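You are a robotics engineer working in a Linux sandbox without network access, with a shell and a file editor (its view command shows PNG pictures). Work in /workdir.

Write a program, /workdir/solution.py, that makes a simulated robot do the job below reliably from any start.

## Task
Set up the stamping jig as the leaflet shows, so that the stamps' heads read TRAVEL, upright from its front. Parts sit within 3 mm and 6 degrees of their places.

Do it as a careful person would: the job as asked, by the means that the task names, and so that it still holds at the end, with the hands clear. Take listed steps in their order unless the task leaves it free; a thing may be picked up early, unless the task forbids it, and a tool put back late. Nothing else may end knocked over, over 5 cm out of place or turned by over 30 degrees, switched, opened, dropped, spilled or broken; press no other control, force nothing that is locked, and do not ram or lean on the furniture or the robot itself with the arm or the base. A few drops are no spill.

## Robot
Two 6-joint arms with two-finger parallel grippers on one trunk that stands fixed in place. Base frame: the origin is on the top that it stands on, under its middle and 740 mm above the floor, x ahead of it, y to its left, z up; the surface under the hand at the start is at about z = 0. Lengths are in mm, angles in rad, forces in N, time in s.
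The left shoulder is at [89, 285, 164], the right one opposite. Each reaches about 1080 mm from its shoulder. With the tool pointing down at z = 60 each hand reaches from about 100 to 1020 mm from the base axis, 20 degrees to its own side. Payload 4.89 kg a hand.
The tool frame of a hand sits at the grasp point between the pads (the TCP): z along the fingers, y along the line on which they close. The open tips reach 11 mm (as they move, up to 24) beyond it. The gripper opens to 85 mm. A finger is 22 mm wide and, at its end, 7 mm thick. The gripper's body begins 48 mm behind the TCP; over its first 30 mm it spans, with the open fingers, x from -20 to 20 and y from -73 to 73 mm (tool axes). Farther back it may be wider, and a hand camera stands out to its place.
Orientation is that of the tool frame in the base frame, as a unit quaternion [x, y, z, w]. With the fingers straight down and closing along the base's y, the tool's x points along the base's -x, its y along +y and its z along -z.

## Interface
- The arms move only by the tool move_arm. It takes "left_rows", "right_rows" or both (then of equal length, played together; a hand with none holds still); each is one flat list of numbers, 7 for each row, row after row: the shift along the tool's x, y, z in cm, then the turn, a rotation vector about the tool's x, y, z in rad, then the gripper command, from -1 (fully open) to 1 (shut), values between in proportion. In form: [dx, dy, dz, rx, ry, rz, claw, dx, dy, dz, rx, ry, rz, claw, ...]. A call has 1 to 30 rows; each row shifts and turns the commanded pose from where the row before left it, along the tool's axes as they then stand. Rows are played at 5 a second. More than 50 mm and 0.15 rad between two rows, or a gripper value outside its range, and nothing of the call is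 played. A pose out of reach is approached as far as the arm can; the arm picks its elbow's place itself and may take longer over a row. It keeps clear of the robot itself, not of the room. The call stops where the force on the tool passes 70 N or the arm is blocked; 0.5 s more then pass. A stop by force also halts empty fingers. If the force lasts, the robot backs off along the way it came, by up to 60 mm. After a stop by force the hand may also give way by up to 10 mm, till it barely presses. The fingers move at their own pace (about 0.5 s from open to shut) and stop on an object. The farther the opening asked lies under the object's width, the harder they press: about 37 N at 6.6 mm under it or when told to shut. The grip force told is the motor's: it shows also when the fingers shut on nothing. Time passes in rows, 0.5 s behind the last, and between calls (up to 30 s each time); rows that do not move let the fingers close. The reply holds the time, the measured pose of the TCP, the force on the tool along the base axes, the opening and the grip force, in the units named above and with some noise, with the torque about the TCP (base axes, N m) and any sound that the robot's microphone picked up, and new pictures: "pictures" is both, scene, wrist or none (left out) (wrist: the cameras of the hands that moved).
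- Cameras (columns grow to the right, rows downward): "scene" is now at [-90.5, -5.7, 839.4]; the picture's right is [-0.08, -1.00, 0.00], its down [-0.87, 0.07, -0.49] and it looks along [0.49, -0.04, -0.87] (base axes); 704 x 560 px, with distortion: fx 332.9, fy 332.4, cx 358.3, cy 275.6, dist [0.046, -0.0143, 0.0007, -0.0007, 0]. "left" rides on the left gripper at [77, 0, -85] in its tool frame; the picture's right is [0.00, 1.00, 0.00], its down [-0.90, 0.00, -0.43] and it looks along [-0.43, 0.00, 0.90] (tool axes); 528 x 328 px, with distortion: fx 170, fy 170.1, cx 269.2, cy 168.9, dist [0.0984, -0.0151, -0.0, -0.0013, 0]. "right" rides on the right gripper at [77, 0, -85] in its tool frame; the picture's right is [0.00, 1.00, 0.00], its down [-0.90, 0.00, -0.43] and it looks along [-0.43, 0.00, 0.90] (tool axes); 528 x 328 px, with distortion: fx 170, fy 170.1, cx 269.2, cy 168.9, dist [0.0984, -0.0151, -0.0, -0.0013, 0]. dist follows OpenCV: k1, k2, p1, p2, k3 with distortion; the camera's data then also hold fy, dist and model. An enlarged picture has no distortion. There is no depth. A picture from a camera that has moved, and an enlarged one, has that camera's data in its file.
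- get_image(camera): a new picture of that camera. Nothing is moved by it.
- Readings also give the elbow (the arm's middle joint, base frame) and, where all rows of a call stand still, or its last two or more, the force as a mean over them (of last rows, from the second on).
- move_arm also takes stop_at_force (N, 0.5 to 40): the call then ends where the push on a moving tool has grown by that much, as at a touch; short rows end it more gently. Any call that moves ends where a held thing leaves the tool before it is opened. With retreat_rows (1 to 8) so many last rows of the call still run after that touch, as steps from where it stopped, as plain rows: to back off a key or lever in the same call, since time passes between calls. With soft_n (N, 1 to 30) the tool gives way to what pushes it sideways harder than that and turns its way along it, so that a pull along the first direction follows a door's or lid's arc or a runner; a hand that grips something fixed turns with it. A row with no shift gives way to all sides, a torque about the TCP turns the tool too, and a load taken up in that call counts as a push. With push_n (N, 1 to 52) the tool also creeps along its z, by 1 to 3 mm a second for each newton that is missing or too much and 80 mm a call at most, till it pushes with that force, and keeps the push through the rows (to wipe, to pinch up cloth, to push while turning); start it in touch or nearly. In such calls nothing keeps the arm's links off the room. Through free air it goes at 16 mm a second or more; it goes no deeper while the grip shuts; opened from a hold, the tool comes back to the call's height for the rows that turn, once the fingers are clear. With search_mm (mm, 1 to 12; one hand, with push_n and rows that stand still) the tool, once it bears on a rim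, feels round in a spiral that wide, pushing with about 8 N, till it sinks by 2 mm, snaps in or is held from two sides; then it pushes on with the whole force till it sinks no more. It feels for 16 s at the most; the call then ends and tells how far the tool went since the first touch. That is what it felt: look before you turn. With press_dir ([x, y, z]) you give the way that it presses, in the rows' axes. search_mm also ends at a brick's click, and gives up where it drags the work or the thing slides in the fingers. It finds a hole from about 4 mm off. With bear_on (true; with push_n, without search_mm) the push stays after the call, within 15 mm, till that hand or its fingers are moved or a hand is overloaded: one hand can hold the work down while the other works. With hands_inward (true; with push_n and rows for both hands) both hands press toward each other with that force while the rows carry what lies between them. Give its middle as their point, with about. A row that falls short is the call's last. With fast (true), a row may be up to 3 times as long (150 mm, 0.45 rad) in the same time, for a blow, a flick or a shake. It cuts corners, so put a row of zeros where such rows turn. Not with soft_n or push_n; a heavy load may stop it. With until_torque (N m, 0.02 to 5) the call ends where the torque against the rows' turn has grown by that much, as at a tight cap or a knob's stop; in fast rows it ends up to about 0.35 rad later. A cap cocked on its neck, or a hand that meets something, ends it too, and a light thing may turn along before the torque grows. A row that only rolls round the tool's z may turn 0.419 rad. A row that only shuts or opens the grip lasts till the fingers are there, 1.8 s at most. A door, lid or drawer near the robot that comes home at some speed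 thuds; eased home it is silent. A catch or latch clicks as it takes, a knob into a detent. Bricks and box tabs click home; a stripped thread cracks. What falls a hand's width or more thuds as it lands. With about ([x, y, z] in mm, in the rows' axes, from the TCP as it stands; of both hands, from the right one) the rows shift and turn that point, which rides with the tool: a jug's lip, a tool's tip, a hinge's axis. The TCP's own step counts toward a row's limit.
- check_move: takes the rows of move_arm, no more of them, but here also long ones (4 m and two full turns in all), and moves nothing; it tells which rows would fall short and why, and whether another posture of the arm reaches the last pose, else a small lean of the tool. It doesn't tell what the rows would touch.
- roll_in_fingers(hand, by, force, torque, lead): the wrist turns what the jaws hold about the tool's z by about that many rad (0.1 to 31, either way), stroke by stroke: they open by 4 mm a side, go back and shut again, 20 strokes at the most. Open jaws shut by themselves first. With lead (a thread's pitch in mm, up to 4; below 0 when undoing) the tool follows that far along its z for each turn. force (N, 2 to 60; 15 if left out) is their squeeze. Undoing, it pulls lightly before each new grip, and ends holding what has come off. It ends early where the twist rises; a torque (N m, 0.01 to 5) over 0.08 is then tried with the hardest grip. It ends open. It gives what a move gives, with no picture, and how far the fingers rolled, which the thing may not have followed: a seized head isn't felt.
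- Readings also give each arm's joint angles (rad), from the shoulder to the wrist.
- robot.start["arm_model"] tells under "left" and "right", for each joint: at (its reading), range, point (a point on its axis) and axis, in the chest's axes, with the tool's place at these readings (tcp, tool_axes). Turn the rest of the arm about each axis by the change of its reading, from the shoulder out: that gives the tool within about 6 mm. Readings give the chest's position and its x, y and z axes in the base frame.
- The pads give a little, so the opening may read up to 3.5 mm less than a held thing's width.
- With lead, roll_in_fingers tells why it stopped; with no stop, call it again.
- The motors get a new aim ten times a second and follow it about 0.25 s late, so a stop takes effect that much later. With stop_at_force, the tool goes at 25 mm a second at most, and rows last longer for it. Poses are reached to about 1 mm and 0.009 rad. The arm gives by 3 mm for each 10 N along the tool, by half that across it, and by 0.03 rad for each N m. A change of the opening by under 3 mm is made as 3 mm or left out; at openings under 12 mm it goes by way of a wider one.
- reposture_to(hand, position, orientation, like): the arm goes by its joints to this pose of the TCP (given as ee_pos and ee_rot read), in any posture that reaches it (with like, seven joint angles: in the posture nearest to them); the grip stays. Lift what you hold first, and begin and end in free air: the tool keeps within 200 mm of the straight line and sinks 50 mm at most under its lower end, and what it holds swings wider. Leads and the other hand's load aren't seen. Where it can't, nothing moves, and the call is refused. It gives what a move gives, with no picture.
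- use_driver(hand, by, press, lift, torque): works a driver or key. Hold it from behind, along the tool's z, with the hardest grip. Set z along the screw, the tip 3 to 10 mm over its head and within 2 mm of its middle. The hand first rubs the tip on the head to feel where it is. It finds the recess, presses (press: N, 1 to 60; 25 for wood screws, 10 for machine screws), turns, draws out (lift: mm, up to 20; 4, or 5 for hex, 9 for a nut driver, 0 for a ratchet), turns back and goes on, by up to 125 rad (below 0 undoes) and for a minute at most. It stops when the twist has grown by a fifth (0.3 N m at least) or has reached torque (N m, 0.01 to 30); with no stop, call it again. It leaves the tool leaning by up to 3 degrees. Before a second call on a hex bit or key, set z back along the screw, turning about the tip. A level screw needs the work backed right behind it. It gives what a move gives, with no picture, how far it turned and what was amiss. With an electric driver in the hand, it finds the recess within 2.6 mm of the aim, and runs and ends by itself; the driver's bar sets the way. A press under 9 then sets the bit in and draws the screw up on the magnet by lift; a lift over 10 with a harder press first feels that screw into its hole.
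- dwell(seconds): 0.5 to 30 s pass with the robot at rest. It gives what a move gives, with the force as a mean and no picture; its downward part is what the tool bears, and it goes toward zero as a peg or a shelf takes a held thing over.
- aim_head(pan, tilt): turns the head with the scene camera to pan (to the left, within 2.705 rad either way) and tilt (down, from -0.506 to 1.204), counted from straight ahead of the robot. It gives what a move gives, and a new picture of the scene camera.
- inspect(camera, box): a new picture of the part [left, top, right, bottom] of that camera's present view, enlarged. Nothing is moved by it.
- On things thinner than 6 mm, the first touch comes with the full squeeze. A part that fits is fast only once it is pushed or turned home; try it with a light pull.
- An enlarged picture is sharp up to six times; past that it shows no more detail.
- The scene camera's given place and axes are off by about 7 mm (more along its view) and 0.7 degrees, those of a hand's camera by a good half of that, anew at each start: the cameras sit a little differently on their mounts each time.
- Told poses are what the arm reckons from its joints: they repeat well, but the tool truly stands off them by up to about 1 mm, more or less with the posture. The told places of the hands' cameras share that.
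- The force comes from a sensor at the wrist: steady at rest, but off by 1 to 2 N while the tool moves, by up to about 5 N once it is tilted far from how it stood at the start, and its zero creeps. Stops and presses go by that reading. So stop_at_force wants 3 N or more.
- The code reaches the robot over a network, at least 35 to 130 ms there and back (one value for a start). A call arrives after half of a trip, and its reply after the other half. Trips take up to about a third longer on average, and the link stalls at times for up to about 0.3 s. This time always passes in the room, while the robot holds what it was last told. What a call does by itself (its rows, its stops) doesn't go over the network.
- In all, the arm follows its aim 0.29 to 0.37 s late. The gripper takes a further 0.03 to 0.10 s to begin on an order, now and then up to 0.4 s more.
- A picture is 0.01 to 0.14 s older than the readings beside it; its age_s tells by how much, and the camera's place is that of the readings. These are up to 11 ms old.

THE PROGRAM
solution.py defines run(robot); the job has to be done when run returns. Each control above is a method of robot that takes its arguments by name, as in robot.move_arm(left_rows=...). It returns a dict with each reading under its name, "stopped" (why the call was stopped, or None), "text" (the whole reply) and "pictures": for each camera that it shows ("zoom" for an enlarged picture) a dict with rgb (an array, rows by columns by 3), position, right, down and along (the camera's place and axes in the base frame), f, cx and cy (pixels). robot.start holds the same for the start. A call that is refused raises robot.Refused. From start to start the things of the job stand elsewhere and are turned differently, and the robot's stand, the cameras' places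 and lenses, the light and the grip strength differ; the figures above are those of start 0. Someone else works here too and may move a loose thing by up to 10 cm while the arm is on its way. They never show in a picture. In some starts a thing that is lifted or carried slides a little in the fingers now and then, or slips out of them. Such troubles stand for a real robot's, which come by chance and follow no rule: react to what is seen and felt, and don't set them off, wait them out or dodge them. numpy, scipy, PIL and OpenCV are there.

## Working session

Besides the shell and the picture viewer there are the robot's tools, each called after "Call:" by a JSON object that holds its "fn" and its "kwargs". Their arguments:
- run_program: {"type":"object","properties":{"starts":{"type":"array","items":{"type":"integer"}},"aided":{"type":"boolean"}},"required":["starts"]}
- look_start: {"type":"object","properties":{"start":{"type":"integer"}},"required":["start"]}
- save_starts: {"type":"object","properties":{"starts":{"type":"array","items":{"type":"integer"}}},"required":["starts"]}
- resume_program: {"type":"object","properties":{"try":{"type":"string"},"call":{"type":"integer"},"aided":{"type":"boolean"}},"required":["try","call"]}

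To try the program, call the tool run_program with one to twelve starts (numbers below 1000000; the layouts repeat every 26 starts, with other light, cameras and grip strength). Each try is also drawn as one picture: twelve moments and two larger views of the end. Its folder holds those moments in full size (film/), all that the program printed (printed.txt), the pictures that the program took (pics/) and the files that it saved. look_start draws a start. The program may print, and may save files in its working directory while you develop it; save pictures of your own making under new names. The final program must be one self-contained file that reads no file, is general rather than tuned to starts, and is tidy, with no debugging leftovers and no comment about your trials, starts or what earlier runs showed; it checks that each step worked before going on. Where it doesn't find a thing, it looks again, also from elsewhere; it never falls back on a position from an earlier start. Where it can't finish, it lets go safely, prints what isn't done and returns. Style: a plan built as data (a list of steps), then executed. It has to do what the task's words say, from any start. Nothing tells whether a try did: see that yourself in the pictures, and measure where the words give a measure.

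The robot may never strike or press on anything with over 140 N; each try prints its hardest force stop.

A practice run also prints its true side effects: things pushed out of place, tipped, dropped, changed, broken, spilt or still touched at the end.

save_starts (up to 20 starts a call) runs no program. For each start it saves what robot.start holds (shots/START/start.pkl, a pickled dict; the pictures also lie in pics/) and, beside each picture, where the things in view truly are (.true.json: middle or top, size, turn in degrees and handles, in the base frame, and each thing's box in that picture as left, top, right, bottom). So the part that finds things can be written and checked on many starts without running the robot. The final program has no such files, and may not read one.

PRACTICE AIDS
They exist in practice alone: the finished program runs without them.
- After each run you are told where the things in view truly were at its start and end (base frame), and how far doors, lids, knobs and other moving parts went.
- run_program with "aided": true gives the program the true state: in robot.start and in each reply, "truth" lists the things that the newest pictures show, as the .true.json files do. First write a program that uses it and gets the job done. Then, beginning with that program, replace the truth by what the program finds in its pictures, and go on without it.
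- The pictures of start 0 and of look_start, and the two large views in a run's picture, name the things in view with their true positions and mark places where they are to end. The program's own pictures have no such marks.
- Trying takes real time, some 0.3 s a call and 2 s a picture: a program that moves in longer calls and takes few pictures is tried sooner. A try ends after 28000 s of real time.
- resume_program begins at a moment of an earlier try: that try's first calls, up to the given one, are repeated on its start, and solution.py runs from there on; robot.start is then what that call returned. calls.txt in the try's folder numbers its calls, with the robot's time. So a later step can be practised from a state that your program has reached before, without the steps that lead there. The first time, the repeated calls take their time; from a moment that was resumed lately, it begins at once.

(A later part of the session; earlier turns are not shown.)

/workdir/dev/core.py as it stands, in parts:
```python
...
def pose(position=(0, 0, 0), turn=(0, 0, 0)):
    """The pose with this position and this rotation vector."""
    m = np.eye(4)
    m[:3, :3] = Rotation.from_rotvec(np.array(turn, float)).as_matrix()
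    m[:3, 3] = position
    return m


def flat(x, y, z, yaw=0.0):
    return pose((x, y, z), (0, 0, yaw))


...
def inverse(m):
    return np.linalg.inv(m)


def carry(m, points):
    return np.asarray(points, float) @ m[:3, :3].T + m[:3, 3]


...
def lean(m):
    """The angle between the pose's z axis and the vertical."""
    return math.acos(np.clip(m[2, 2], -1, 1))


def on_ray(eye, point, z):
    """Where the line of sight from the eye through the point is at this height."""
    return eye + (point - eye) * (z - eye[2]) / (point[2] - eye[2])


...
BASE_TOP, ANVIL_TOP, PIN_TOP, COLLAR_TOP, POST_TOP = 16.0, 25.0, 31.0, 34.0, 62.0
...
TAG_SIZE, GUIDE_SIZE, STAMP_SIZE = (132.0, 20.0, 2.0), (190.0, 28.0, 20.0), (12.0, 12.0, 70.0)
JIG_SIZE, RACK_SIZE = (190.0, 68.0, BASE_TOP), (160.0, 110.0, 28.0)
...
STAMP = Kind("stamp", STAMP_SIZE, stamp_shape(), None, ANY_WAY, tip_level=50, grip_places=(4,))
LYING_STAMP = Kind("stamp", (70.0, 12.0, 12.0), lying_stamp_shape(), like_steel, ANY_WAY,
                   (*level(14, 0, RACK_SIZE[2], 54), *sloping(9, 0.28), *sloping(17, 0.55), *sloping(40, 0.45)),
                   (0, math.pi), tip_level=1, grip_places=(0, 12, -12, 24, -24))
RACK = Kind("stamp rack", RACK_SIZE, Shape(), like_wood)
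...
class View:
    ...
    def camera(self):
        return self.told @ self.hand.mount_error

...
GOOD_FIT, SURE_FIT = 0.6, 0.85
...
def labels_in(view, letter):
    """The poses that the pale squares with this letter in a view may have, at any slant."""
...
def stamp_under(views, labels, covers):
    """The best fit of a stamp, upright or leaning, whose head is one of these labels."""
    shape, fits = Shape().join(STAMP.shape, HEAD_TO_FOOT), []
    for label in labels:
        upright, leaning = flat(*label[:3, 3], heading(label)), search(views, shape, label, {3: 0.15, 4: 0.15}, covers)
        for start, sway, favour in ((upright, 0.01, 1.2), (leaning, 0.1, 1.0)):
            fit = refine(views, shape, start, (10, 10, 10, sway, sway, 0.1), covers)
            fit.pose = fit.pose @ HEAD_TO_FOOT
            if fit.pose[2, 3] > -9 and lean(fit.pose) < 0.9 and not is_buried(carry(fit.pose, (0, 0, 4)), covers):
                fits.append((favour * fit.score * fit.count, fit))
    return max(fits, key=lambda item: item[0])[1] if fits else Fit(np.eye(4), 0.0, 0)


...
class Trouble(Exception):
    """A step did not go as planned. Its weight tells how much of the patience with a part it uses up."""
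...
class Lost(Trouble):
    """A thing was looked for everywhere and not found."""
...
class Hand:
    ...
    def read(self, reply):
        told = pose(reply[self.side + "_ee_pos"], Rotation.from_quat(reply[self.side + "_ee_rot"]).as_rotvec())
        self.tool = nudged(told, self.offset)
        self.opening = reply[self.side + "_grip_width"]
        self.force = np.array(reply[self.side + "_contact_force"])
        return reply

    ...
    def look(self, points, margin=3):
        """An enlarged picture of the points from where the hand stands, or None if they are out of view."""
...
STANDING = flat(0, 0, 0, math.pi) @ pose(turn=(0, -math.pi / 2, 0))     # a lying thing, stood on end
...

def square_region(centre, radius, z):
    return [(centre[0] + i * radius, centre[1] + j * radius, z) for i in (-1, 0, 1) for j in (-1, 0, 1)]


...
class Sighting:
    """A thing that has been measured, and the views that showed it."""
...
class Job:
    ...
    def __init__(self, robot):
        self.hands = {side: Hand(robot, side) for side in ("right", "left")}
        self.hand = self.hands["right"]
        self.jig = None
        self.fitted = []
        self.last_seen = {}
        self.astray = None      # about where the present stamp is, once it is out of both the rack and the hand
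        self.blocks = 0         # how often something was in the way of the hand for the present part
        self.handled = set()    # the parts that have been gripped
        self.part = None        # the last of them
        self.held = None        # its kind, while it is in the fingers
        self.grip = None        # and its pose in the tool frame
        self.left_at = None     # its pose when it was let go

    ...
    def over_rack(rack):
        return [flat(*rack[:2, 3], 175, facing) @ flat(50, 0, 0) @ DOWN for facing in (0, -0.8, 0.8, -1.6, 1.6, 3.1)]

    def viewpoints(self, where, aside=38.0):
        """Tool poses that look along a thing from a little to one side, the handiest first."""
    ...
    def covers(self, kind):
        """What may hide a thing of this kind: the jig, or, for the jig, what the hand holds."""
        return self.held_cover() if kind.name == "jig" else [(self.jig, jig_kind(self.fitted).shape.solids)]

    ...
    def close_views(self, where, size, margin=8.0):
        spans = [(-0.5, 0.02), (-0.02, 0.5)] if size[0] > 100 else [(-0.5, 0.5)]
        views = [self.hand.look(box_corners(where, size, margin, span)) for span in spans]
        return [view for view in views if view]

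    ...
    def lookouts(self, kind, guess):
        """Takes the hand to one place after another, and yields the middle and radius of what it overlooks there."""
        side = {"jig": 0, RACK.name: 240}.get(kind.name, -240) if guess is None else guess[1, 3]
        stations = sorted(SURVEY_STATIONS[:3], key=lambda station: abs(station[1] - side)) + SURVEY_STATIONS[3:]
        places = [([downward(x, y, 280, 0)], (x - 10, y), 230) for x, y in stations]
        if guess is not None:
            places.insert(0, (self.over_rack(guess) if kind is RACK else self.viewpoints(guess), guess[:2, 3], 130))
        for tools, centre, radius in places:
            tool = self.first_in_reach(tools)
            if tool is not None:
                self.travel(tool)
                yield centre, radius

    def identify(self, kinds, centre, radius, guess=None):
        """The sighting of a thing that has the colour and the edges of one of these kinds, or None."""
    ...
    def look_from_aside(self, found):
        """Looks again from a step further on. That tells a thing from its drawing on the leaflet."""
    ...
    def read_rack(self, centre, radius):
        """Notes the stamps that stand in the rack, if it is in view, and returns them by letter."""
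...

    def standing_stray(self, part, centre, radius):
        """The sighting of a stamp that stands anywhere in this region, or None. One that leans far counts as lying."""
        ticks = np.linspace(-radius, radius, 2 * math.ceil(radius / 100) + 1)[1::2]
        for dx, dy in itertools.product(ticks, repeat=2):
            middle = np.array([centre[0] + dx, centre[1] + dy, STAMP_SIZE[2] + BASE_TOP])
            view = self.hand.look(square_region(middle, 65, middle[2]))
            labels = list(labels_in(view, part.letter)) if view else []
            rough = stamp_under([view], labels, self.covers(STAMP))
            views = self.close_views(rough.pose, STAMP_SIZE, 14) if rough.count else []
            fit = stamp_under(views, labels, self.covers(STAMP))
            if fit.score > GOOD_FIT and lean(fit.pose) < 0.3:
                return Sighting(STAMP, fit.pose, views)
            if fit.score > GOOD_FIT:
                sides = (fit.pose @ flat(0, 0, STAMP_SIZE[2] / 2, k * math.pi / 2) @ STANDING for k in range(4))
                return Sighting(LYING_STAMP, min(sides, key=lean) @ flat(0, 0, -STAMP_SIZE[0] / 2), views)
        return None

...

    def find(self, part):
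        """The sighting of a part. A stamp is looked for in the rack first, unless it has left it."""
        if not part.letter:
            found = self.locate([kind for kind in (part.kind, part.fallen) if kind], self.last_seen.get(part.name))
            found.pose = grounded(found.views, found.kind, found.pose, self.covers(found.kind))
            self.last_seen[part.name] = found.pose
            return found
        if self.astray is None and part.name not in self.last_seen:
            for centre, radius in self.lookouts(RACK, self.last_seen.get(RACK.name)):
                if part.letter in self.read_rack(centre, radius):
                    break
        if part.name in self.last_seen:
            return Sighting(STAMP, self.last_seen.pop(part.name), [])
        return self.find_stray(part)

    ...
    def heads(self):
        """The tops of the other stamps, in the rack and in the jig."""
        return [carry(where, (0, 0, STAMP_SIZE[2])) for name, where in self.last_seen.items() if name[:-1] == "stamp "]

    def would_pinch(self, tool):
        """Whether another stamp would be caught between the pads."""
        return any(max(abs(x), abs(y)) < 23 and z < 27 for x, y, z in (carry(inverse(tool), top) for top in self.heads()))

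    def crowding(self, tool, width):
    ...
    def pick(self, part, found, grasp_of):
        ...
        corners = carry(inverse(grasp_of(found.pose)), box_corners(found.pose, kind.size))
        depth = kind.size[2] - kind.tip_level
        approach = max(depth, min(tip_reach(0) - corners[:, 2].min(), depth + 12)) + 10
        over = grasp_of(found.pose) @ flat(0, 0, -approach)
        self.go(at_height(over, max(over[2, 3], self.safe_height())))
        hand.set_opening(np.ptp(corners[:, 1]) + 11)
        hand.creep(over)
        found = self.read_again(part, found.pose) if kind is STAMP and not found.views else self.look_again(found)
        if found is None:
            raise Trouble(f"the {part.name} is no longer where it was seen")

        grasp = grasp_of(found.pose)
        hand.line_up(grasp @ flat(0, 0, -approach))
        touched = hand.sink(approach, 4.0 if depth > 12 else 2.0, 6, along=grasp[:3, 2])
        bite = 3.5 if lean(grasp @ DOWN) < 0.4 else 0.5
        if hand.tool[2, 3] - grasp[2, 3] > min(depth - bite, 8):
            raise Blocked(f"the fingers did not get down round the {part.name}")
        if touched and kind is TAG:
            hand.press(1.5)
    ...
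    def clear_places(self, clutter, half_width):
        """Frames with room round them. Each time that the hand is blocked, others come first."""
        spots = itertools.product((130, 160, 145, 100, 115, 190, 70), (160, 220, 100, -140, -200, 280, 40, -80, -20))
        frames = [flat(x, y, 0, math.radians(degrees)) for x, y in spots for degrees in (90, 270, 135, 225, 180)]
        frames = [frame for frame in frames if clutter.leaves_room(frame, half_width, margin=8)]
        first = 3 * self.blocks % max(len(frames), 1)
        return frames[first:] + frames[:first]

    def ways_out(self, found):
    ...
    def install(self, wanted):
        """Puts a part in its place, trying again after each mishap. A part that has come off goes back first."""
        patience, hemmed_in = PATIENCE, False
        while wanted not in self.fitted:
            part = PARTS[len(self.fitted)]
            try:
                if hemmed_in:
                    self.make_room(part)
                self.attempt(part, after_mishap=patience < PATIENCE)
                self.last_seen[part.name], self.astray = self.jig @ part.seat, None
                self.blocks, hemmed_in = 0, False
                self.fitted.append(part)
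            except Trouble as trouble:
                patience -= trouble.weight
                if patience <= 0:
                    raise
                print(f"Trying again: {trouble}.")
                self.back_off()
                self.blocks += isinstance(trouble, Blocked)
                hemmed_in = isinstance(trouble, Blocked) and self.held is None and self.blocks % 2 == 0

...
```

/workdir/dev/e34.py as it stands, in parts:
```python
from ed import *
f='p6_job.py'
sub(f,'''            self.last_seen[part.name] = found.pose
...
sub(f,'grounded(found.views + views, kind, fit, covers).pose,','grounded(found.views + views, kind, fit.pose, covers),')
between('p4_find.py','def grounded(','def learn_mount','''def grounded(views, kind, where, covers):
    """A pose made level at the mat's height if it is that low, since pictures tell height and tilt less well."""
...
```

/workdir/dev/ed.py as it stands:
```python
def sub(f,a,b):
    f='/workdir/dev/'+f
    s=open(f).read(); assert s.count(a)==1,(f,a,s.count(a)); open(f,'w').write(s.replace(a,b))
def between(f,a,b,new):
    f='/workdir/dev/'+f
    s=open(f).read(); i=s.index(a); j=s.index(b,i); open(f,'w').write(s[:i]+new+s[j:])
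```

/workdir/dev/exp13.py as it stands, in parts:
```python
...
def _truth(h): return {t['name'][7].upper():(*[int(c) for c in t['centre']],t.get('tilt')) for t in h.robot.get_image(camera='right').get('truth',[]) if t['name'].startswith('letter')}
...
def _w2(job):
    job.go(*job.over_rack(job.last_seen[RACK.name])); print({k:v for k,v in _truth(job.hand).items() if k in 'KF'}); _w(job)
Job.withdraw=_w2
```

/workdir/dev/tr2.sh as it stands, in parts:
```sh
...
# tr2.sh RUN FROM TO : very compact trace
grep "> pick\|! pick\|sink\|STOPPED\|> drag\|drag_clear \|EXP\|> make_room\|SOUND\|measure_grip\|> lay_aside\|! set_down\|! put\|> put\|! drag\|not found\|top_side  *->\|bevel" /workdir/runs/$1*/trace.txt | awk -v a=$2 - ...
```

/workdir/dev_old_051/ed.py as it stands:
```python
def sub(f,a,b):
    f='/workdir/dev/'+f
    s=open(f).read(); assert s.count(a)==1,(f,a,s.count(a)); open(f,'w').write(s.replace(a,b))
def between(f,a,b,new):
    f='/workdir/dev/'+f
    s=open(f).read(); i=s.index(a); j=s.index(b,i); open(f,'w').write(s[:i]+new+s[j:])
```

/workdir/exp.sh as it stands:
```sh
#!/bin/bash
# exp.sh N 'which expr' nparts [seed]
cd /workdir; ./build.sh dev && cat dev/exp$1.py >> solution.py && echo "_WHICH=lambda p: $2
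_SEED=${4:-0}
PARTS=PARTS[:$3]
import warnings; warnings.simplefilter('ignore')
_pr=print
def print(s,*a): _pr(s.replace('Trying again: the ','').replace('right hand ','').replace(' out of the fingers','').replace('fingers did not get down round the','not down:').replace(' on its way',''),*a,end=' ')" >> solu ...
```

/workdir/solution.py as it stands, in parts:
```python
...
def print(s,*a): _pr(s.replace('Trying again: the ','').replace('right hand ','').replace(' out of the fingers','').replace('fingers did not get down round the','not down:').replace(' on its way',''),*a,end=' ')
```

View /tmp/a.png

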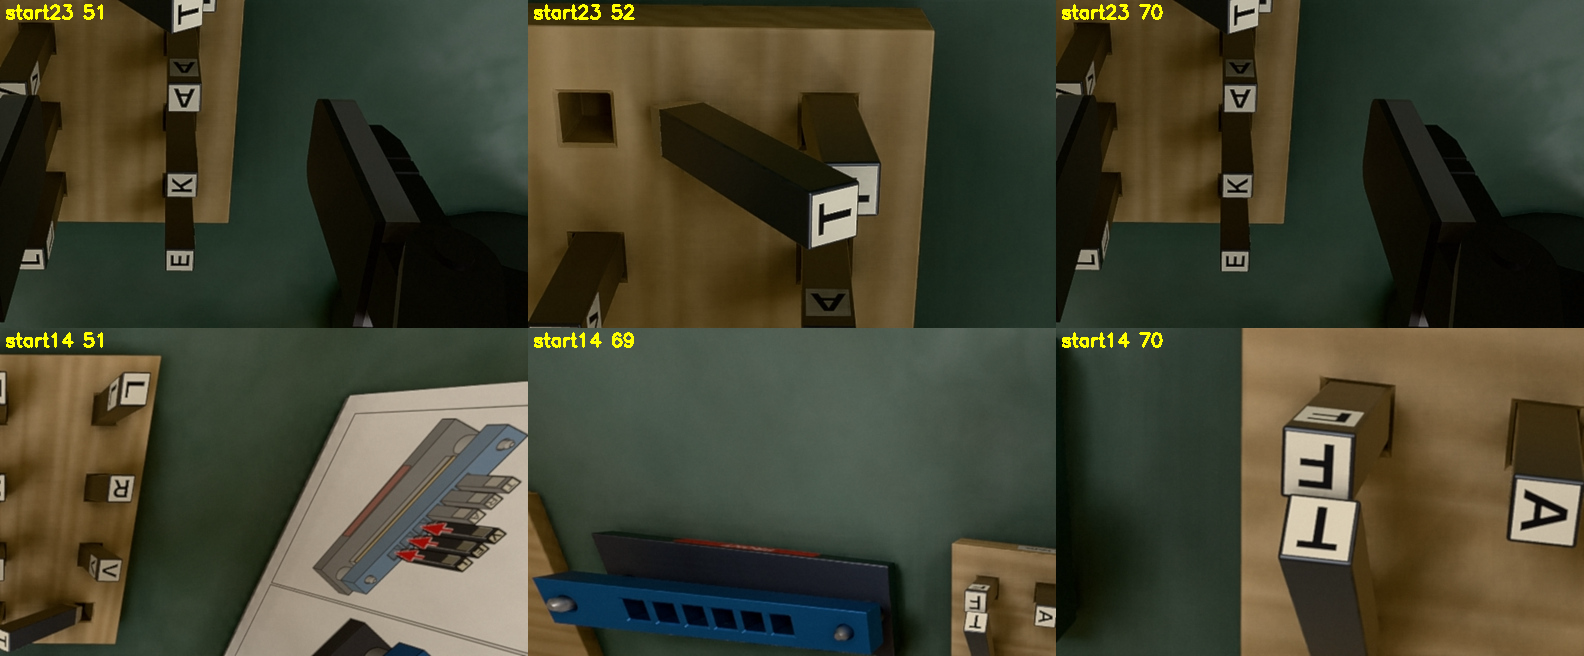

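```bash
cd /workdir/dev; python3 - <<'E'
from ed import sub
f='p6_job.py'
src=open(f).read()
a=src.index('    def standing_stray(self'); b=src.index('    def find(self, part):')
src=src[:a]+'''    def labels_about(self, letter, centre, radius):
        """About where labels with this letter are in a region, which is scanned in overlapping tiles."""
        ticks, spots = np.linspace(-radius, radius, 2 * math.ceil(radius / 58) + 1)[1::2], []
        for dx, dy in sorted(itertools.product(ticks, repeat=2), key=np.linalg.norm):
            view = self.hand.look(square_region((centre[0] + dx, centre[1] + dy), 70, STAMP_SIZE[2] + BASE_TOP))
            for label in labels_in(view, letter) if view else ():
                spot = on_ray(view.camera[:3, 3], label[:3, 3], STAMP_SIZE[2])
                if all(np.linalg.norm(spot - other) > 15 for other in spots):
                    spots.append(spot)
                    yield spot

    def standing_stray(self, part, centre, radius):
        """The sighting of a stamp that stands anywhere in this region, or None. One that leans far counts as lying."""
        for spot in self.labels_about(part.letter, centre, radius):
            sharp, wide = (self.hand.look(square_region(spot, half, spot[2])) for half in (20, 55))
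            labels = list(labels_in(sharp, part.letter)) if sharp and wide else []
            rough = stamp_under([wide], labels, self.covers(STAMP))
            views = self.close_views(rough.pose, STAMP_SIZE, 14) if rough.count else []
            fit = stamp_under(views, labels, self.covers(STAMP))
            if fit.score > GOOD_FIT and lean(fit.pose) < 0.3:
                return Sighting(STAMP, fit.pose, views)
            if fit.score > GOOD_FIT:
                sides = (fit.pose @ flat(0, 0, STAMP_SIZE[2] / 2, k * math.pi / 2) @ STANDING for k in range(4))
                return Sighting(LYING_STAMP, min(sides, key=lean) @ flat(0, 0, -STAMP_SIZE[0] / 2), views)
        return None

    def find_stray(self, part):
        """The sighting of a stamp that stands, leans or lies anywhere."""
        for centre, radius in self.lookouts(LYING_STAMP, self.astray):
            self.read_rack(centre, radius)
            in_rack, found = self.last_seen.pop(part.name, None), self.standing_stray(part, centre, radius)
            if in_rack is not None and (found is None or found.kind is STAMP and found.pose[2, 3] < RACK_SIZE[2] - 8):
                return Sighting(STAMP, in_rack, [])
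            found = found or self.identify([LYING_STAMP], centre, radius)
            found = found and self.look_from_aside(found)
            if found:
                self.astray = found.pose
                return found
        raise Lost(f"the {part.name} was not found")

'''+src[b:]
open(f,'w').write(src)
sub(f,'''            places.insert(0, (self.over_rack(guess) if kind is RACK else self.viewpoints(guess), guess[:2, 3], 130))
''','''            tools = self.over_rack(guess) if kind is RACK else self.viewpoints(guess)
            places.insert(0, (rotated(tools, self.misses), guess[:2, 3], 130))
''')
sub(f,'''        first = 3 * self.blocks % max(len(frames), 1)
        return frames[first:] + frames[:first]
''','''        return rotated(frames, 3 * self.blocks)
''')
sub(f,'''def square_region(''','''def rotated(choices, count):
    """The list with so many of its first items moved to its end."""
    first = count % max(len(choices), 1)
    return choices[first:] + choices[:first]


def square_region(''')
sub(f,'''        self.handled = set() ''','''        self.misses = 0         # and how often it was not where it had been seen
        self.handled = set() ''')
sub(f,'''        if found is None:
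            raise Trouble(f"the {part.name} is no longer''','''        if found is None:
            self.misses += 1
            raise Trouble(f"the {part.name} is no longer''')
sub(f,"self.blocks, hemmed_in = 0, False","self.blocks, self.misses, hemmed_in = 0, 0, False")
sub(f,'''        return any(max(abs(x), abs(y)) < 23 and z < 27 for x, y, z in (carry(inverse(tool), top) for top in self.heads()))
''','''        heads = (carry(inverse(tool), head) for head in self.heads())
        return any(max(abs(x), abs(y)) < 23 and z < 27 for x, y, z in heads)
''')
sub('p4_find.py',"lean(fit.pose) < 0.9 and","lean(fit.pose) < 1.15 and")
sub('exp13.py',"print({k:v for k,v in _truth(job.hand).items() if k in 'KF'})","print(str({k:v for k,v in _truth(job.hand).items() if k in 'KF'}))")
E
cd ..; ./exp.sh 13 'p.letter and p.letter in "TRAV"' 6; awk 'length>120' dev/core.py
```

```text
(no output)
```

Call:
{"fn": "run_program", "kwargs": {"starts": [0,14,23], "aided": true}}

```text
start 0: the program ran to its end; ended at 767 s after 647 calls; force stops 0; side effects: none; picture: runs/054_start0/film.png
truly, at the start (base frame, mm): stamping jig middle [241.0, -8.0, 31.0], turned 140.0 degrees; long brass tag middle [225.0, -240.0, 20.0], turned -101.0 degrees; stamp guide middle [297.0, -254.0, 20.0], turned -101.0 degrees; letter e stamp middle [230.0, 257.0, 39.0], turned -90.0 degrees; letter a stamp middle [230.0, 181.0, 39.0], turned 0.0 degrees; letter l stamp middle [290.0, 257.0, 39.0], turned -90.0 degrees; letter r stamp middle [290.0, 219.0, 39.0], turned -180.0 degrees; letter v stamp middle [290.0, 181.0, 39.0], turned -90.0 degrees; letter t stamp middle [290.0, 143.0, 39.0], turned -90.0 degrees; stamping jig leaflet middle [484.0, -27.0, 133.0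], turned -91.0 degrees; copper wire spool middle [575.0, 575.0, 24.0], turned 90.0 degrees; brass wire spool middle [560.0, 660.0, 24.0], turned 90.0 degrees; letter k stamp middle [230.0, 219.0, 39.0], turned -90.0 degrees; stamp rack middle [260.0, 200.0, 14.0], turned -90.0 degrees; duster middle [218.0, 499.0, 23.0], its own corners [[254.0, 523.0, 1.0], [197.0, 582.0, 1.0], [240.0, 588.0, 28.0], [169.0, 419.0, 1.0]], 18% lying open; jig parts board middle [262.0, -247.0, 10.0], turned -101.0 degrees
truly, at the end (base frame, mm): stamping jig middle [241.0, -8.0, 31.0], turned 140.0 degrees; long brass tag middle [241.0, -8.0, 26.0], turned -40.0 degrees; stamp guide middle [240.0, -8.0, 44.0], turned -40.0 degrees; letter e stamp middle [229.0, 257.0, 39.0], turned -90.0 degrees; letter a stamp middle [247.0, -14.0, 62.0], turned 140.0 degrees; letter l stamp middle [289.0, 256.0, 39.0], turned -90.0 degrees; letter r stamp middle [260.0, -25.0, 62.0], turned 140.0 degrees; letter v stamp middle [234.0, -3.0, 62.0], turned 140.0 degrees; letter t stamp middle [273.0, -36.0, 62.0], turned 140.0 degrees; jig parts board middle [262.0, -247.0, 10.0], turned -101.0 degrees; stamping jig leaflet middle [484.0, -27.0, 133.0], turned -91.0 degrees; stamping block middle [550.0, -520.0, 15.0], turned -82.0 degrees
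<T (249, 141, 60, 32)> Trying again: x. <R (290, 241, 61, 27)> Trying again: x. <A (230, 181, 39, 0)> Trying again: x. {'K': (229, 219, 39, 0), 'F': (229, 144, 39, 0)} The jig is set up and reads TRAVEL.

start 14: the program ran to its end; ended at 751 s after 641 calls; force stops 0; side effects: none; picture: runs/054_start14/film.png
truly, at the start (base frame, mm): stamping jig middle [310.0, 30.0, 31.0], turned -90.0 degrees; long brass tag middle [284.0, -218.0, 20.0], turned -93.0 degrees; stamp guide middle [384.0, -299.0, 20.0], turned -62.0 degrees; letter e stamp middle [280.0, 307.0, 39.0], turned -90.0 degrees; letter a stamp middle [280.0, 231.0, 39.0], turned 0.0 degrees; letter l stamp middle [340.0, 307.0, 39.0], turned -90.0 degrees; letter r stamp middle [340.0, 269.0, 39.0], turned -180.0 degrees; letter v stamp middle [340.0, 231.0, 39.0], turned -90.0 degrees; letter t stamp middle [340.0, 193.0, 39.0], turned -90.0 degrees; stamping jig leaflet middle [549.0, 96.0, 133.0], turned -99.0 degrees; letter k stamp middle [280.0, 269.0, 39.0], turned -90.0 degrees; stamp rack middle [310.0, 250.0, 14.0], turned -90.0 degrees; duster middle [268.0, 549.0, 23.0], its own corners [[304.0, 573.0, 1.0], [247.0, 632.0, 1.0], [290.0, 638.0, 28.0], [219.0, 469.0, 1.0]], 18% lying open; letter f stamp middle [280.0, 193.0, 39.0], turned -90.0 degrees; jig parts board middle [322.0, -220.0, 10.0], turned -93.0 degrees; copper wire spool middle [625.0, 625.0, 24.0], turned 90.0 degrees
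truly, at the end (base frame, mm): stamping jig middle [310.0, 30.0, 31.0], turned -90.0 degrees; long brass tag middle [310.0, 30.0, 26.0], turned -90.0 degrees; stamp guide middle [309.0, 30.0, 44.0], turned -90.0 degrees; letter e stamp middle [280.0, 307.0, 39.0], turned -90.0 degrees; letter a stamp middle [309.0, 39.0, 62.0], turned -90.0 degrees; letter l stamp middle [340.0, 307.0, 39.0], turned -90.0 degrees; letter r stamp middle [310.0, 56.0, 62.0], turned -90.0 degrees; letter v stamp middle [309.0, 22.0, 62.0], turned -90.0 degrees; letter t stamp middle [310.0, 73.0, 62.0], turned -90.0 degrees; jig parts board middle [322.0, -220.0, 10.0], turned -93.0 degrees; stamping block middle [600.0, -470.0, 15.0], turned -82.0 degrees
<T (299, 193, 60, 32)> Trying again: x. <R (299, 268, 59, 34)> Trying again: x. <A (280, 231, 39, 0)> Trying again: x. {'K': (279, 269, 39, 3), 'F': (280, 193, 39, 0)} The jig is set up and reads TRAVEL.

start 23: the program ran to its end; ended at 1214 s after 1086 calls; force stops 0; side effects: none; picture: runs/054_start23/film.png
truly, at the start (base frame, mm): stamping jig middle [255.0, 8.0, 31.0], turned 143.0 degrees; long brass tag middle [227.0, -215.0, 20.0], turned -95.0 degrees; stamp guide middle [319.0, -259.0, 20.0], turned -60.0 degrees; letter e stamp middle [230.0, 307.0, 39.0], turned -90.0 degrees; letter a stamp middle [230.0, 231.0, 39.0], turned 0.0 degrees; letter l stamp middle [290.0, 307.0, 39.0], turned -90.0 degrees; letter r stamp middle [290.0, 269.0, 39.0], turned -180.0 degrees; letter v stamp middle [290.0, 231.0, 39.0], turned -90.0 degrees; letter t stamp middle [290.0, 193.0, 39.0], turned -90.0 degrees; stamping jig leaflet middle [522.0, 38.0, 133.0], turned -91.0 degrees; letter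 k stamp middle [230.0, 269.0, 39.0], turned -90.0 degrees; stamp rack middle [260.0, 250.0, 14.0], turned -90.0 degrees; letter f stamp middle [230.0, 193.0, 39.0], turned -90.0 degrees; copper wire spool middle [575.0, 625.0, 24.0], turned 90.0 degrees; duster middle [218.0, 549.0, 23.0], its own corners [[254.0, 573.0, 1.0], [197.0, 632.0, 1.0], [240.0, 638.0, 28.0], [169.0, 469.0, 1.0]], 18% lying open
truly, at the end (base frame, mm): stamping jig middle [255.0, 8.0, 31.0], turned 143.0 degrees; long brass tag middle [255.0, 7.0, 26.0], turned -37.0 degrees; stamp guide middle [255.0, 8.0, 44.0], turned -37.0 degrees; letter e stamp middle [230.0, 306.0, 39.0], turned -90.0 degrees; letter a stamp middle [263.0, 3.0, 62.0], turned 143.0 degrees; letter l stamp middle [290.0, 306.0, 39.0], turned -90.0 degrees; letter r stamp middle [276.0, -8.0, 62.0], turned 143.0 degrees; letter v stamp middle [248.0, 13.0, 62.0], turned 143.0 degrees; letter t stamp middle [289.0, -18.0, 62.0], turned 143.0 degrees; jig parts board middle [265.0, -218.0, 10.0], turned -95.0 degrees; stamping block middle [550.0, -470.0, 15.0], turned -82.0 degrees; stamping jig leaflet middle [522.0, 38.0, 133.0], turned -91.0 degrees
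<T (266, 193, 45, 59)> Trying again: x. <R (260, 268, 56, 46)> Trying again: x. part slipped. part slipped. <A (230, 226, 49, 12)> Trying again: x. not down: stamp A. part slipped. met something. {'F': (230, 192, 39, 0), 'K': (230, 268, 39, 0)} The jig is set up and reads TRAVEL.
```

```bash
cd /workdir; t=$(grep "EXP truth (230, 226" runs/054_start23/trace.txt | awk '{print $1}'); awk -v a=$t '$1>=a' runs/054_start23/trace.txt | grep "standing_stray  \|find  \|! \|STOPPED\|> drag\|sink\|SOUND\|> pick" | sed 's/stopped in row//; s/; the commanded pose.*got//; s/(right hand)//; s/  */ /g; s/the force on the tool changed by as much as was asked/force/' | cut -c1-150 | head -40
```

```text
 797.5 standing_stray -> stamp12.0[231.4 233.6 12.5 | -0.0 0.4 12.2](v196) 
 797.5 find -> stamp12.0[234.7 220.2 4.0 | -4.2 -0.0 0.0]() 
 797.5 > pick (stamp A, stamp12.0[234.7 220.2 4.0 | -4.2 -0.0 0.0](), )
 814.9 STOPPED 7 : force [240.2, 219.1, 92.1] [1.2, 1.5, 0.3] 23.2
 814.9 sink (30.24, 4.00, 6) -> True [239.9 219.4 91.9 | -2.6 0.1 0.0] F=[1.2 1.5 0.3]
 814.9 ! pick the fingers did not get down round the stamp A
 822.0 standing_stray -> stamp12.0[232.0 229.6 1.8 | -0.5 -0.1 -0.1](v203) 
 822.0 find -> stamp12.0[230.8 230.1 4.0 | -0.5 0.0 -0.0]() 
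 822.0 > pick (stamp A, stamp12.0[230.8 230.1 4.0 | -0.5 0.0 -0.0](), )
 841.9 sink (30.24, 4.00, 6) -> False [234.9 229.1 77.5 | -0.5 -0.1 0.2] F=[ 1. -0.2 -0.1]
 847.8 STOPPED 13 : the held thing left the tool; the commanded pose is now the measured one [232.3, 107.3, 181.5] [0.9, -0.1, 0.0] 0.0
 847.8 SOUND heard: thud
 847.8 ! put the part slipped out of the fingers
 880.4 find -> stamp12.0[265.7 152.5 -0.0 | 19.1 -0.0 -0.0](v222, v236) 
 888.3 > pick (stamp A, stamp12.0[265.7 152.5 -0.0 | 19.1 -0.0 -0.0](v222, v236), )
 899.0 STOPPED 25 : force [288.2, 161.1, 51.8] [1.1, -0.5, 1.2] 23.2
 899.0 ! pick the right hand met something on its way
 899.0 ! stand_up the right hand met something on its way
 924.8 find -> stamp12.0[266.2 151.3 -0.0 | 19.5 -0.0 0.0](v253, v255) 
 924.8 > drag_clear (stamp A, stamp12.0[266.2 151.3 -0.0 | 19.5 -0.0 0.0](v253, v255))
 949.5 STOPPED 18 : force [269.1, 143.0, 35.8] [1.2, 0.0, 0.0] 0.0
 949.5 sink (28, 1.50, 4) -> True [269.3 143.1 36.0 | 109.3 0.1 -0.0] F=[1.2 0. 0. ]
 976.5 find -> stamp12.0[333.2 110.8 -0.0 | 20.0 -0.0 0.0](v270, v272) 
 989.2 > pick (stamp A, stamp12.0[333.2 110.8 -0.0 | 20.0 -0.0 0.0](v270, v272), )
1009.4 sink (21.24, 2.00, 6) -> False [322.0 106.5 25.2 | 20.0 0.1 -0.2] F=[ 1.5 -0.4 0.4]
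1028.6 STOPPED 23 : force [129.7, 113.2, 26.1] [1.7, -0.3, 0.5] 12.0
1028.6 sink (40, 1.50, 4) -> True [129.7 113.3 26.3 | -89.6 -0.3 -0.1] F=[ 1.7 -0.3 0.5]
1045.0 find -> stamp12.0[130.2 101.3 -0.0 | -90.5 -0.0 0.0](v289, v291) 
1053.6 > pick (stamp A, stamp12.0[130.2 101.3 -0.0 | -90.5 -0.0 0.0](v289, v291), )
1072.3 STOPPED 13 : force [128.9, 66.8, 31.3] [2.1, -2.5, 0.3] 22.8
1072.3 sink (28.62, 2.00, 6) -> True [130.1 66.5 32.0 | -90.3 45.1 0.5] F=[ 2.1 -2.5 0.3]
1098.3 STOPPED 13 : force [129.3, 67.0, 68.9] [3.2, -2.5, -0.7] 12.0
1098.3 sink (40, 1.50, 4) -> True [129.8 65.1 68.3 | 88.9 -47.1 0.5] F=[ 3.2 -2.5 -0.7]
1108.4 standing_stray -> stamp12.0[128.8 96.8 -2.2 | 90.2 -0.3 -0.0](v301) 
1113.5 find -> stamp12.0[129.9 96.9 -0.0 | 88.8 -0.0 0.0](v301, v302) 
1113.5 > pick (stamp A, stamp12.0[129.9 96.9 -0.0 | 88.8 -0.0 0.0](v301, v302), )
1132.6 sink (30.24, 4.00, 6) -> False [130.3 101.7 73.5 | 88.7 0.1 -0.3] F=[ 1.6 -0.9 0.3]
1147.7 sink (7.26, 1.00, 7) -> False [259.6 4.6 123.9 | 143.0 0.0 -0.2] F=[ 1.9 -0.4 -1. ]
1150.4 sink (19.96, 2.00, 9) -> False [258.8 4.5 104.3 | 143.0 -0.1 -0.2] F=[ 0.5 0.6 -1. ]
1152.4 STOPPED 7 : force [257.9, 6.0, 99.8] [0.6, -0.1, -0.1] 12.0
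```

```bash
cd /workdir/dev; python3 - <<'E'
from ed import sub
f='p6_job.py'
sub(f,"""            if in_rack is not None and (found is None or found.kind is STAMP and found.pose[2, 3] < RACK_SIZE[2] - 8):
""","""            propped = found is not None and (found.kind is LYING_STAMP or lean(found.pose) > 0.1 or found.pose[2, 3] > 14)
            if in_rack is not None and not propped:
""")
sub(f,"propped = found is not None and (found.kind","propped = found and (found.kind")
E
cd ..; ./exp.sh 13 'p.letter and p.letter in "TRAV"' 6 3; awk 'length>120' dev/core.py
```

```text
(no output)
```

Call:
{"fn": "run_program", "kwargs": {"starts": [2,15,19,10], "aided": true}}

```text
start 2: the program ran to its end; ended at 951 s after 808 calls; force stops 0; side effects: none; picture: runs/055_start2/film.png
truly, at the start (base frame, mm): stamping jig middle [260.0, 30.0, 31.0], turned -90.0 degrees; long brass tag middle [223.0, -211.0, 20.0], turned -98.0 degrees; stamp guide middle [297.0, -222.0, 20.0], turned -98.0 degrees; letter e stamp middle [230.0, 307.0, 39.0], turned -90.0 degrees; letter a stamp middle [230.0, 231.0, 39.0], turned 0.0 degrees; letter l stamp middle [290.0, 307.0, 39.0], turned -90.0 degrees; letter r stamp middle [290.0, 269.0, 39.0], turned -180.0 degrees; letter v stamp middle [290.0, 231.0, 39.0], turned -90.0 degrees; letter t stamp middle [290.0, 193.0, 39.0], turned -90.0 degrees; stamping jig leaflet middle [481.0, 80.0, 133.0], turned -89.0 degrees; copper wire spool middle [575.0, 625.0, 24.0], turned 90.0 degrees; brass wire spool middle [560.0, 710.0, 24.0], turned 90.0 degrees; jig parts board middle [261.0, -217.0, 10.0], turned -98.0 degrees; letter f stamp middle [230.0, 193.0, 39.0], turned -90.0 degrees; stamp rack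 middle [260.0, 250.0, 14.0], turned -90.0 degrees; letter k stamp middle [230.0, 269.0, 39.0], turned -90.0 degrees
truly, at the end (base frame, mm): stamping jig middle [260.0, 30.0, 31.0], turned -90.0 degrees; long brass tag middle [261.0, 29.0, 26.0], turned -90.0 degrees; stamp guide middle [260.0, 30.0, 44.0], turned -90.0 degrees; letter e stamp middle [230.0, 307.0, 39.0], turned -90.0 degrees; letter a stamp middle [260.0, 39.0, 62.0], turned -90.0 degrees; letter l stamp middle [290.0, 307.0, 39.0], turned -90.0 degrees; letter r stamp middle [260.0, 56.0, 62.0], turned -90.0 degrees; letter v stamp middle [259.0, 22.0, 62.0], turned -90.0 degrees; letter t stamp middle [260.0, 73.0, 62.0], turned -90.0 degrees; jig parts board middle [261.0, -217.0, 10.0], turned -98.0 degrees; stamping block middle [550.0, -470.0, 15.0], turned -82.0 degrees
<T (250, 193, 59, 35)> Trying again: x. stamp T is no longer where it was seen. <R (289, 246, 61, 26)> Trying again: x. <A (231, 254, 62, 24)> Trying again: x. {'K': (230, 270, 39, 4), 'F': (230, 193, 39, 2)} The jig is set up and reads TRAVEL.

start 15: the program ran to its end; ended at 800 s after 652 calls; force stops 0; side effects: none; picture: runs/055_start15/film.png
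truly, at the start (base frame, mm): stamping jig middle [367.0, 26.0, 31.0], turned 177.0 degrees; long brass tag middle [335.0, -152.0, 20.0], turned -95.0 degrees; stamp guide middle [409.0, -159.0, 20.0], turned -95.0 degrees; letter e stamp middle [330.0, 359.0, 39.0], turned -92.0 degrees; letter a stamp middle [327.0, 283.0, 39.0], turned -2.0 degrees; letter l stamp middle [390.0, 357.0, 39.0], turned -92.0 degrees; letter r stamp middle [389.0, 319.0, 39.0], turned 178.0 degrees; letter v stamp middle [387.0, 281.0, 39.0], turned -92.0 degrees; letter t stamp middle [386.0, 243.0, 39.0], turned -92.0 degrees; stamping jig leaflet middle [595.0, -44.0, 133.0], turned -92.0 degrees; copper wire spool middle [675.0, 675.0, 24.0], turned 90.0 degrees; brass wire spool middle [660.0, 760.0, 24.0], turned 90.0 degrees; duster middle [318.0, 599.0, 23.0], its own corners [[354.0, 623.0, 1.0], [297.0, 682.0, 1.0], [340.0, 688.0, 28.0], [269.0, 519.0, 1.0]], 18% lying open; jig parts board middle [373.0, -155.0, 10.0], turned -95.0 degrees; letter k stamp middle [329.0, 321.0, 39.0], turned -92.0 degrees; stamp rack middle [358.0, 301.0, 14.0], turned -92.0 degrees
truly, at the end (base frame, mm): stamping jig middle [367.0, 26.0, 31.0], turned 177.0 degrees; long brass tag middle [367.0, 27.0, 26.0], turned -3.0 degrees; stamp guide middle [367.0, 26.0, 44.0], turned -4.0 degrees; letter e stamp middle [330.0, 359.0, 39.0], turned -92.0 degrees; letter a stamp middle [376.0, 25.0, 62.0], turned 176.0 degrees; letter l stamp middle [390.0, 357.0, 39.0], turned -92.0 degrees; letter r stamp middle [393.0, 24.0, 62.0], turned 177.0 degrees; letter v stamp middle [359.0, 26.0, 62.0], turned 176.0 degrees; letter t stamp middle [410.0, 23.0, 62.0], turned 176.0 degrees;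 jig parts board middle [373.0, -155.0, 10.0], turned -95.0 degrees; stamping jig leaflet middle [595.0, -44.0, 133.0], turned -92.0 degrees; stamping block middle [650.0, -420.0, 15.0], turned -82.0 degrees
<T (386, 243, 39, 0)> Trying again: x. <R (349, 323, 59, 35)> Trying again: x. <A (326, 260, 62, 24)> Trying again: x. {'K': (328, 321, 39, 3), 'F': (326, 244, 39, 3)} The jig is set up and reads TRAVEL.

start 19: the program ran to its end; ended at 912 s after 805 calls; force stops 0; side effects: none; picture: runs/055_start19/film.png
truly, at the start (base frame, mm): stamping jig middle [365.0, 149.0, 31.0], turned -143.0 degrees; long brass tag middle [341.0, -90.0, 20.0], turned -98.0 degrees; stamp guide middle [414.0, -100.0, 20.0], turned -98.0 degrees; letter e stamp middle [330.0, 407.0, 39.0], turned -90.0 degrees; letter a stamp middle [330.0, 331.0, 39.0], turned 0.0 degrees; letter l stamp middle [390.0, 407.0, 39.0], turned -90.0 degrees; letter r stamp middle [390.0, 369.0, 39.0], turned -180.0 degrees; letter v stamp middle [390.0, 331.0, 39.0], turned -90.0 degrees; letter t stamp middle [390.0, 293.0, 39.0], turned -90.0 degrees; stamping jig leaflet middle [616.0, 98.0, 133.0], turned -86.0 degrees; jig parts board middle [378.0, -95.0, 10.0], turned -98.0 degrees; duster middle [318.0, 649.0, 23.0], its own corners [[354.0, 673.0, 1.0], [297.0, 732.0, 1.0], [340.0, 738.0, 28.0], [269.0, 569.0, 1.0]], 18% lying open; letter k stamp middle [330.0, 369.0, 39.0], turned -90.0 degrees; copper wire spool middle [675.0, 725.0, 24.0], turned 90.0 degrees; stamp rack middle [360.0, 350.0, 14.0], turned -90.0 degrees; letter f stamp middle [330.0, 293.0, 39.0], turned -90.0 degrees
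truly, at the end (base frame, mm): stamping jig middle [365.0, 149.0, 31.0], turned -143.0 degrees; long brass tag middle [365.0, 150.0, 26.0], turned -143.0 degrees; stamp guide middle [365.0, 149.0, 44.0], turned -143.0 degrees; letter e stamp middle [329.0, 407.0, 39.0], turned -91.0 degrees; letter a stamp middle [373.0, 155.0, 62.0], turned -143.0 degrees; letter l stamp middle [389.0, 406.0, 39.0], turned -91.0 degrees; letter r stamp middle [386.0, 165.0, 62.0], turned -143.0 degrees; letter v stamp middle [359.0, 144.0, 62.0], turned -143.0 degrees; letter t stamp middle [399.0, 175.0, 62.0], turned -143.0 degrees; jig parts board middle [378.0, -95.0, 10.0], turned -98.0 degrees; stamping block middle [650.0, -370.0, 15.0], turned -82.0 degrees
<T (389, 293, 39, 0)> Trying again: x. <R (390, 347, 61, 28)> Trying again: x. stamp R is no longer where it was seen. <A (370, 329, 60, 33)> Trying again: x. {'K': (328, 369, 39, 0), 'F': (327, 293, 39, 0)} The jig is set up and reads TRAVEL.

start 10: the program ran to its end; ended at 1183 s after 1025 calls; force stops 0; side effects: none; picture: runs/055_start10/film.png
truly, at the start (base frame, mm): stamping jig middle [318.0, -11.0, 31.0], turned 78.0 degrees; long brass tag middle [290.0, -243.0, 20.0], turned -94.0 degrees; stamp guide middle [364.0, -248.0, 20.0], turned -94.0 degrees; letter e stamp middle [288.0, 260.0, 39.0], turned -93.0 degrees; letter a stamp middle [284.0, 184.0, 39.0], turned -3.0 degrees; letter l stamp middle [348.0, 256.0, 39.0], turned -93.0 degrees; letter r stamp middle [346.0, 219.0, 39.0], turned 177.0 degrees; letter v stamp middle [343.0, 181.0, 39.0], turned -93.0 degrees; letter t stamp middle [341.0, 143.0, 39.0], turned -93.0 degrees; stamping jig leaflet middle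 [551.0, -56.0, 133.0], turned -90.0 degrees; copper wire spool middle [625.0, 575.0, 24.0], turned 90.0 degrees; brass wire spool middle [610.0, 660.0, 24.0], turned 90.0 degrees; jig parts board middle [328.0, -246.0, 10.0], turned -94.0 degrees
truly, at the end (base frame, mm): stamping jig middle [318.0, -11.0, 31.0], turned 78.0 degrees; long brass tag middle [319.0, -11.0, 26.0], turned -103.0 degrees; stamp guide middle [318.0, -11.0, 44.0], turned -103.0 degrees; letter e stamp middle [288.0, 260.0, 39.0], turned -93.0 degrees; letter a stamp middle [316.0, -19.0, 62.0], turned 77.0 degrees; letter l stamp middle [348.0, 257.0, 39.0], turned -93.0 degrees; letter r stamp middle [312.0, -36.0, 62.0], turned 77.0 degrees; letter v stamp middle [320.0, -3.0, 62.0], turned 77.0 degrees; letter t stamp middle [309.0, -52.0, 62.0], turned 77.0 degrees; jig parts board middle [328.0, -246.0, 10.0], turned -94.0 degrees; stamping jig leaflet middle [551.0, -56.0, 133.0], turned -90.0 degrees
<T (302, 144, 59, 35)> Trying again: x. part slipped. part slipped. part slipped. <R (343, 196, 61, 26)> Trying again: x. <A (286, 209, 62, 22)> Trying again: x. part slipped. {'K': (286, 222, 39, 0), 'F': (283, 146, 39, 0)} The jig is set up and reads TRAVEL.
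```

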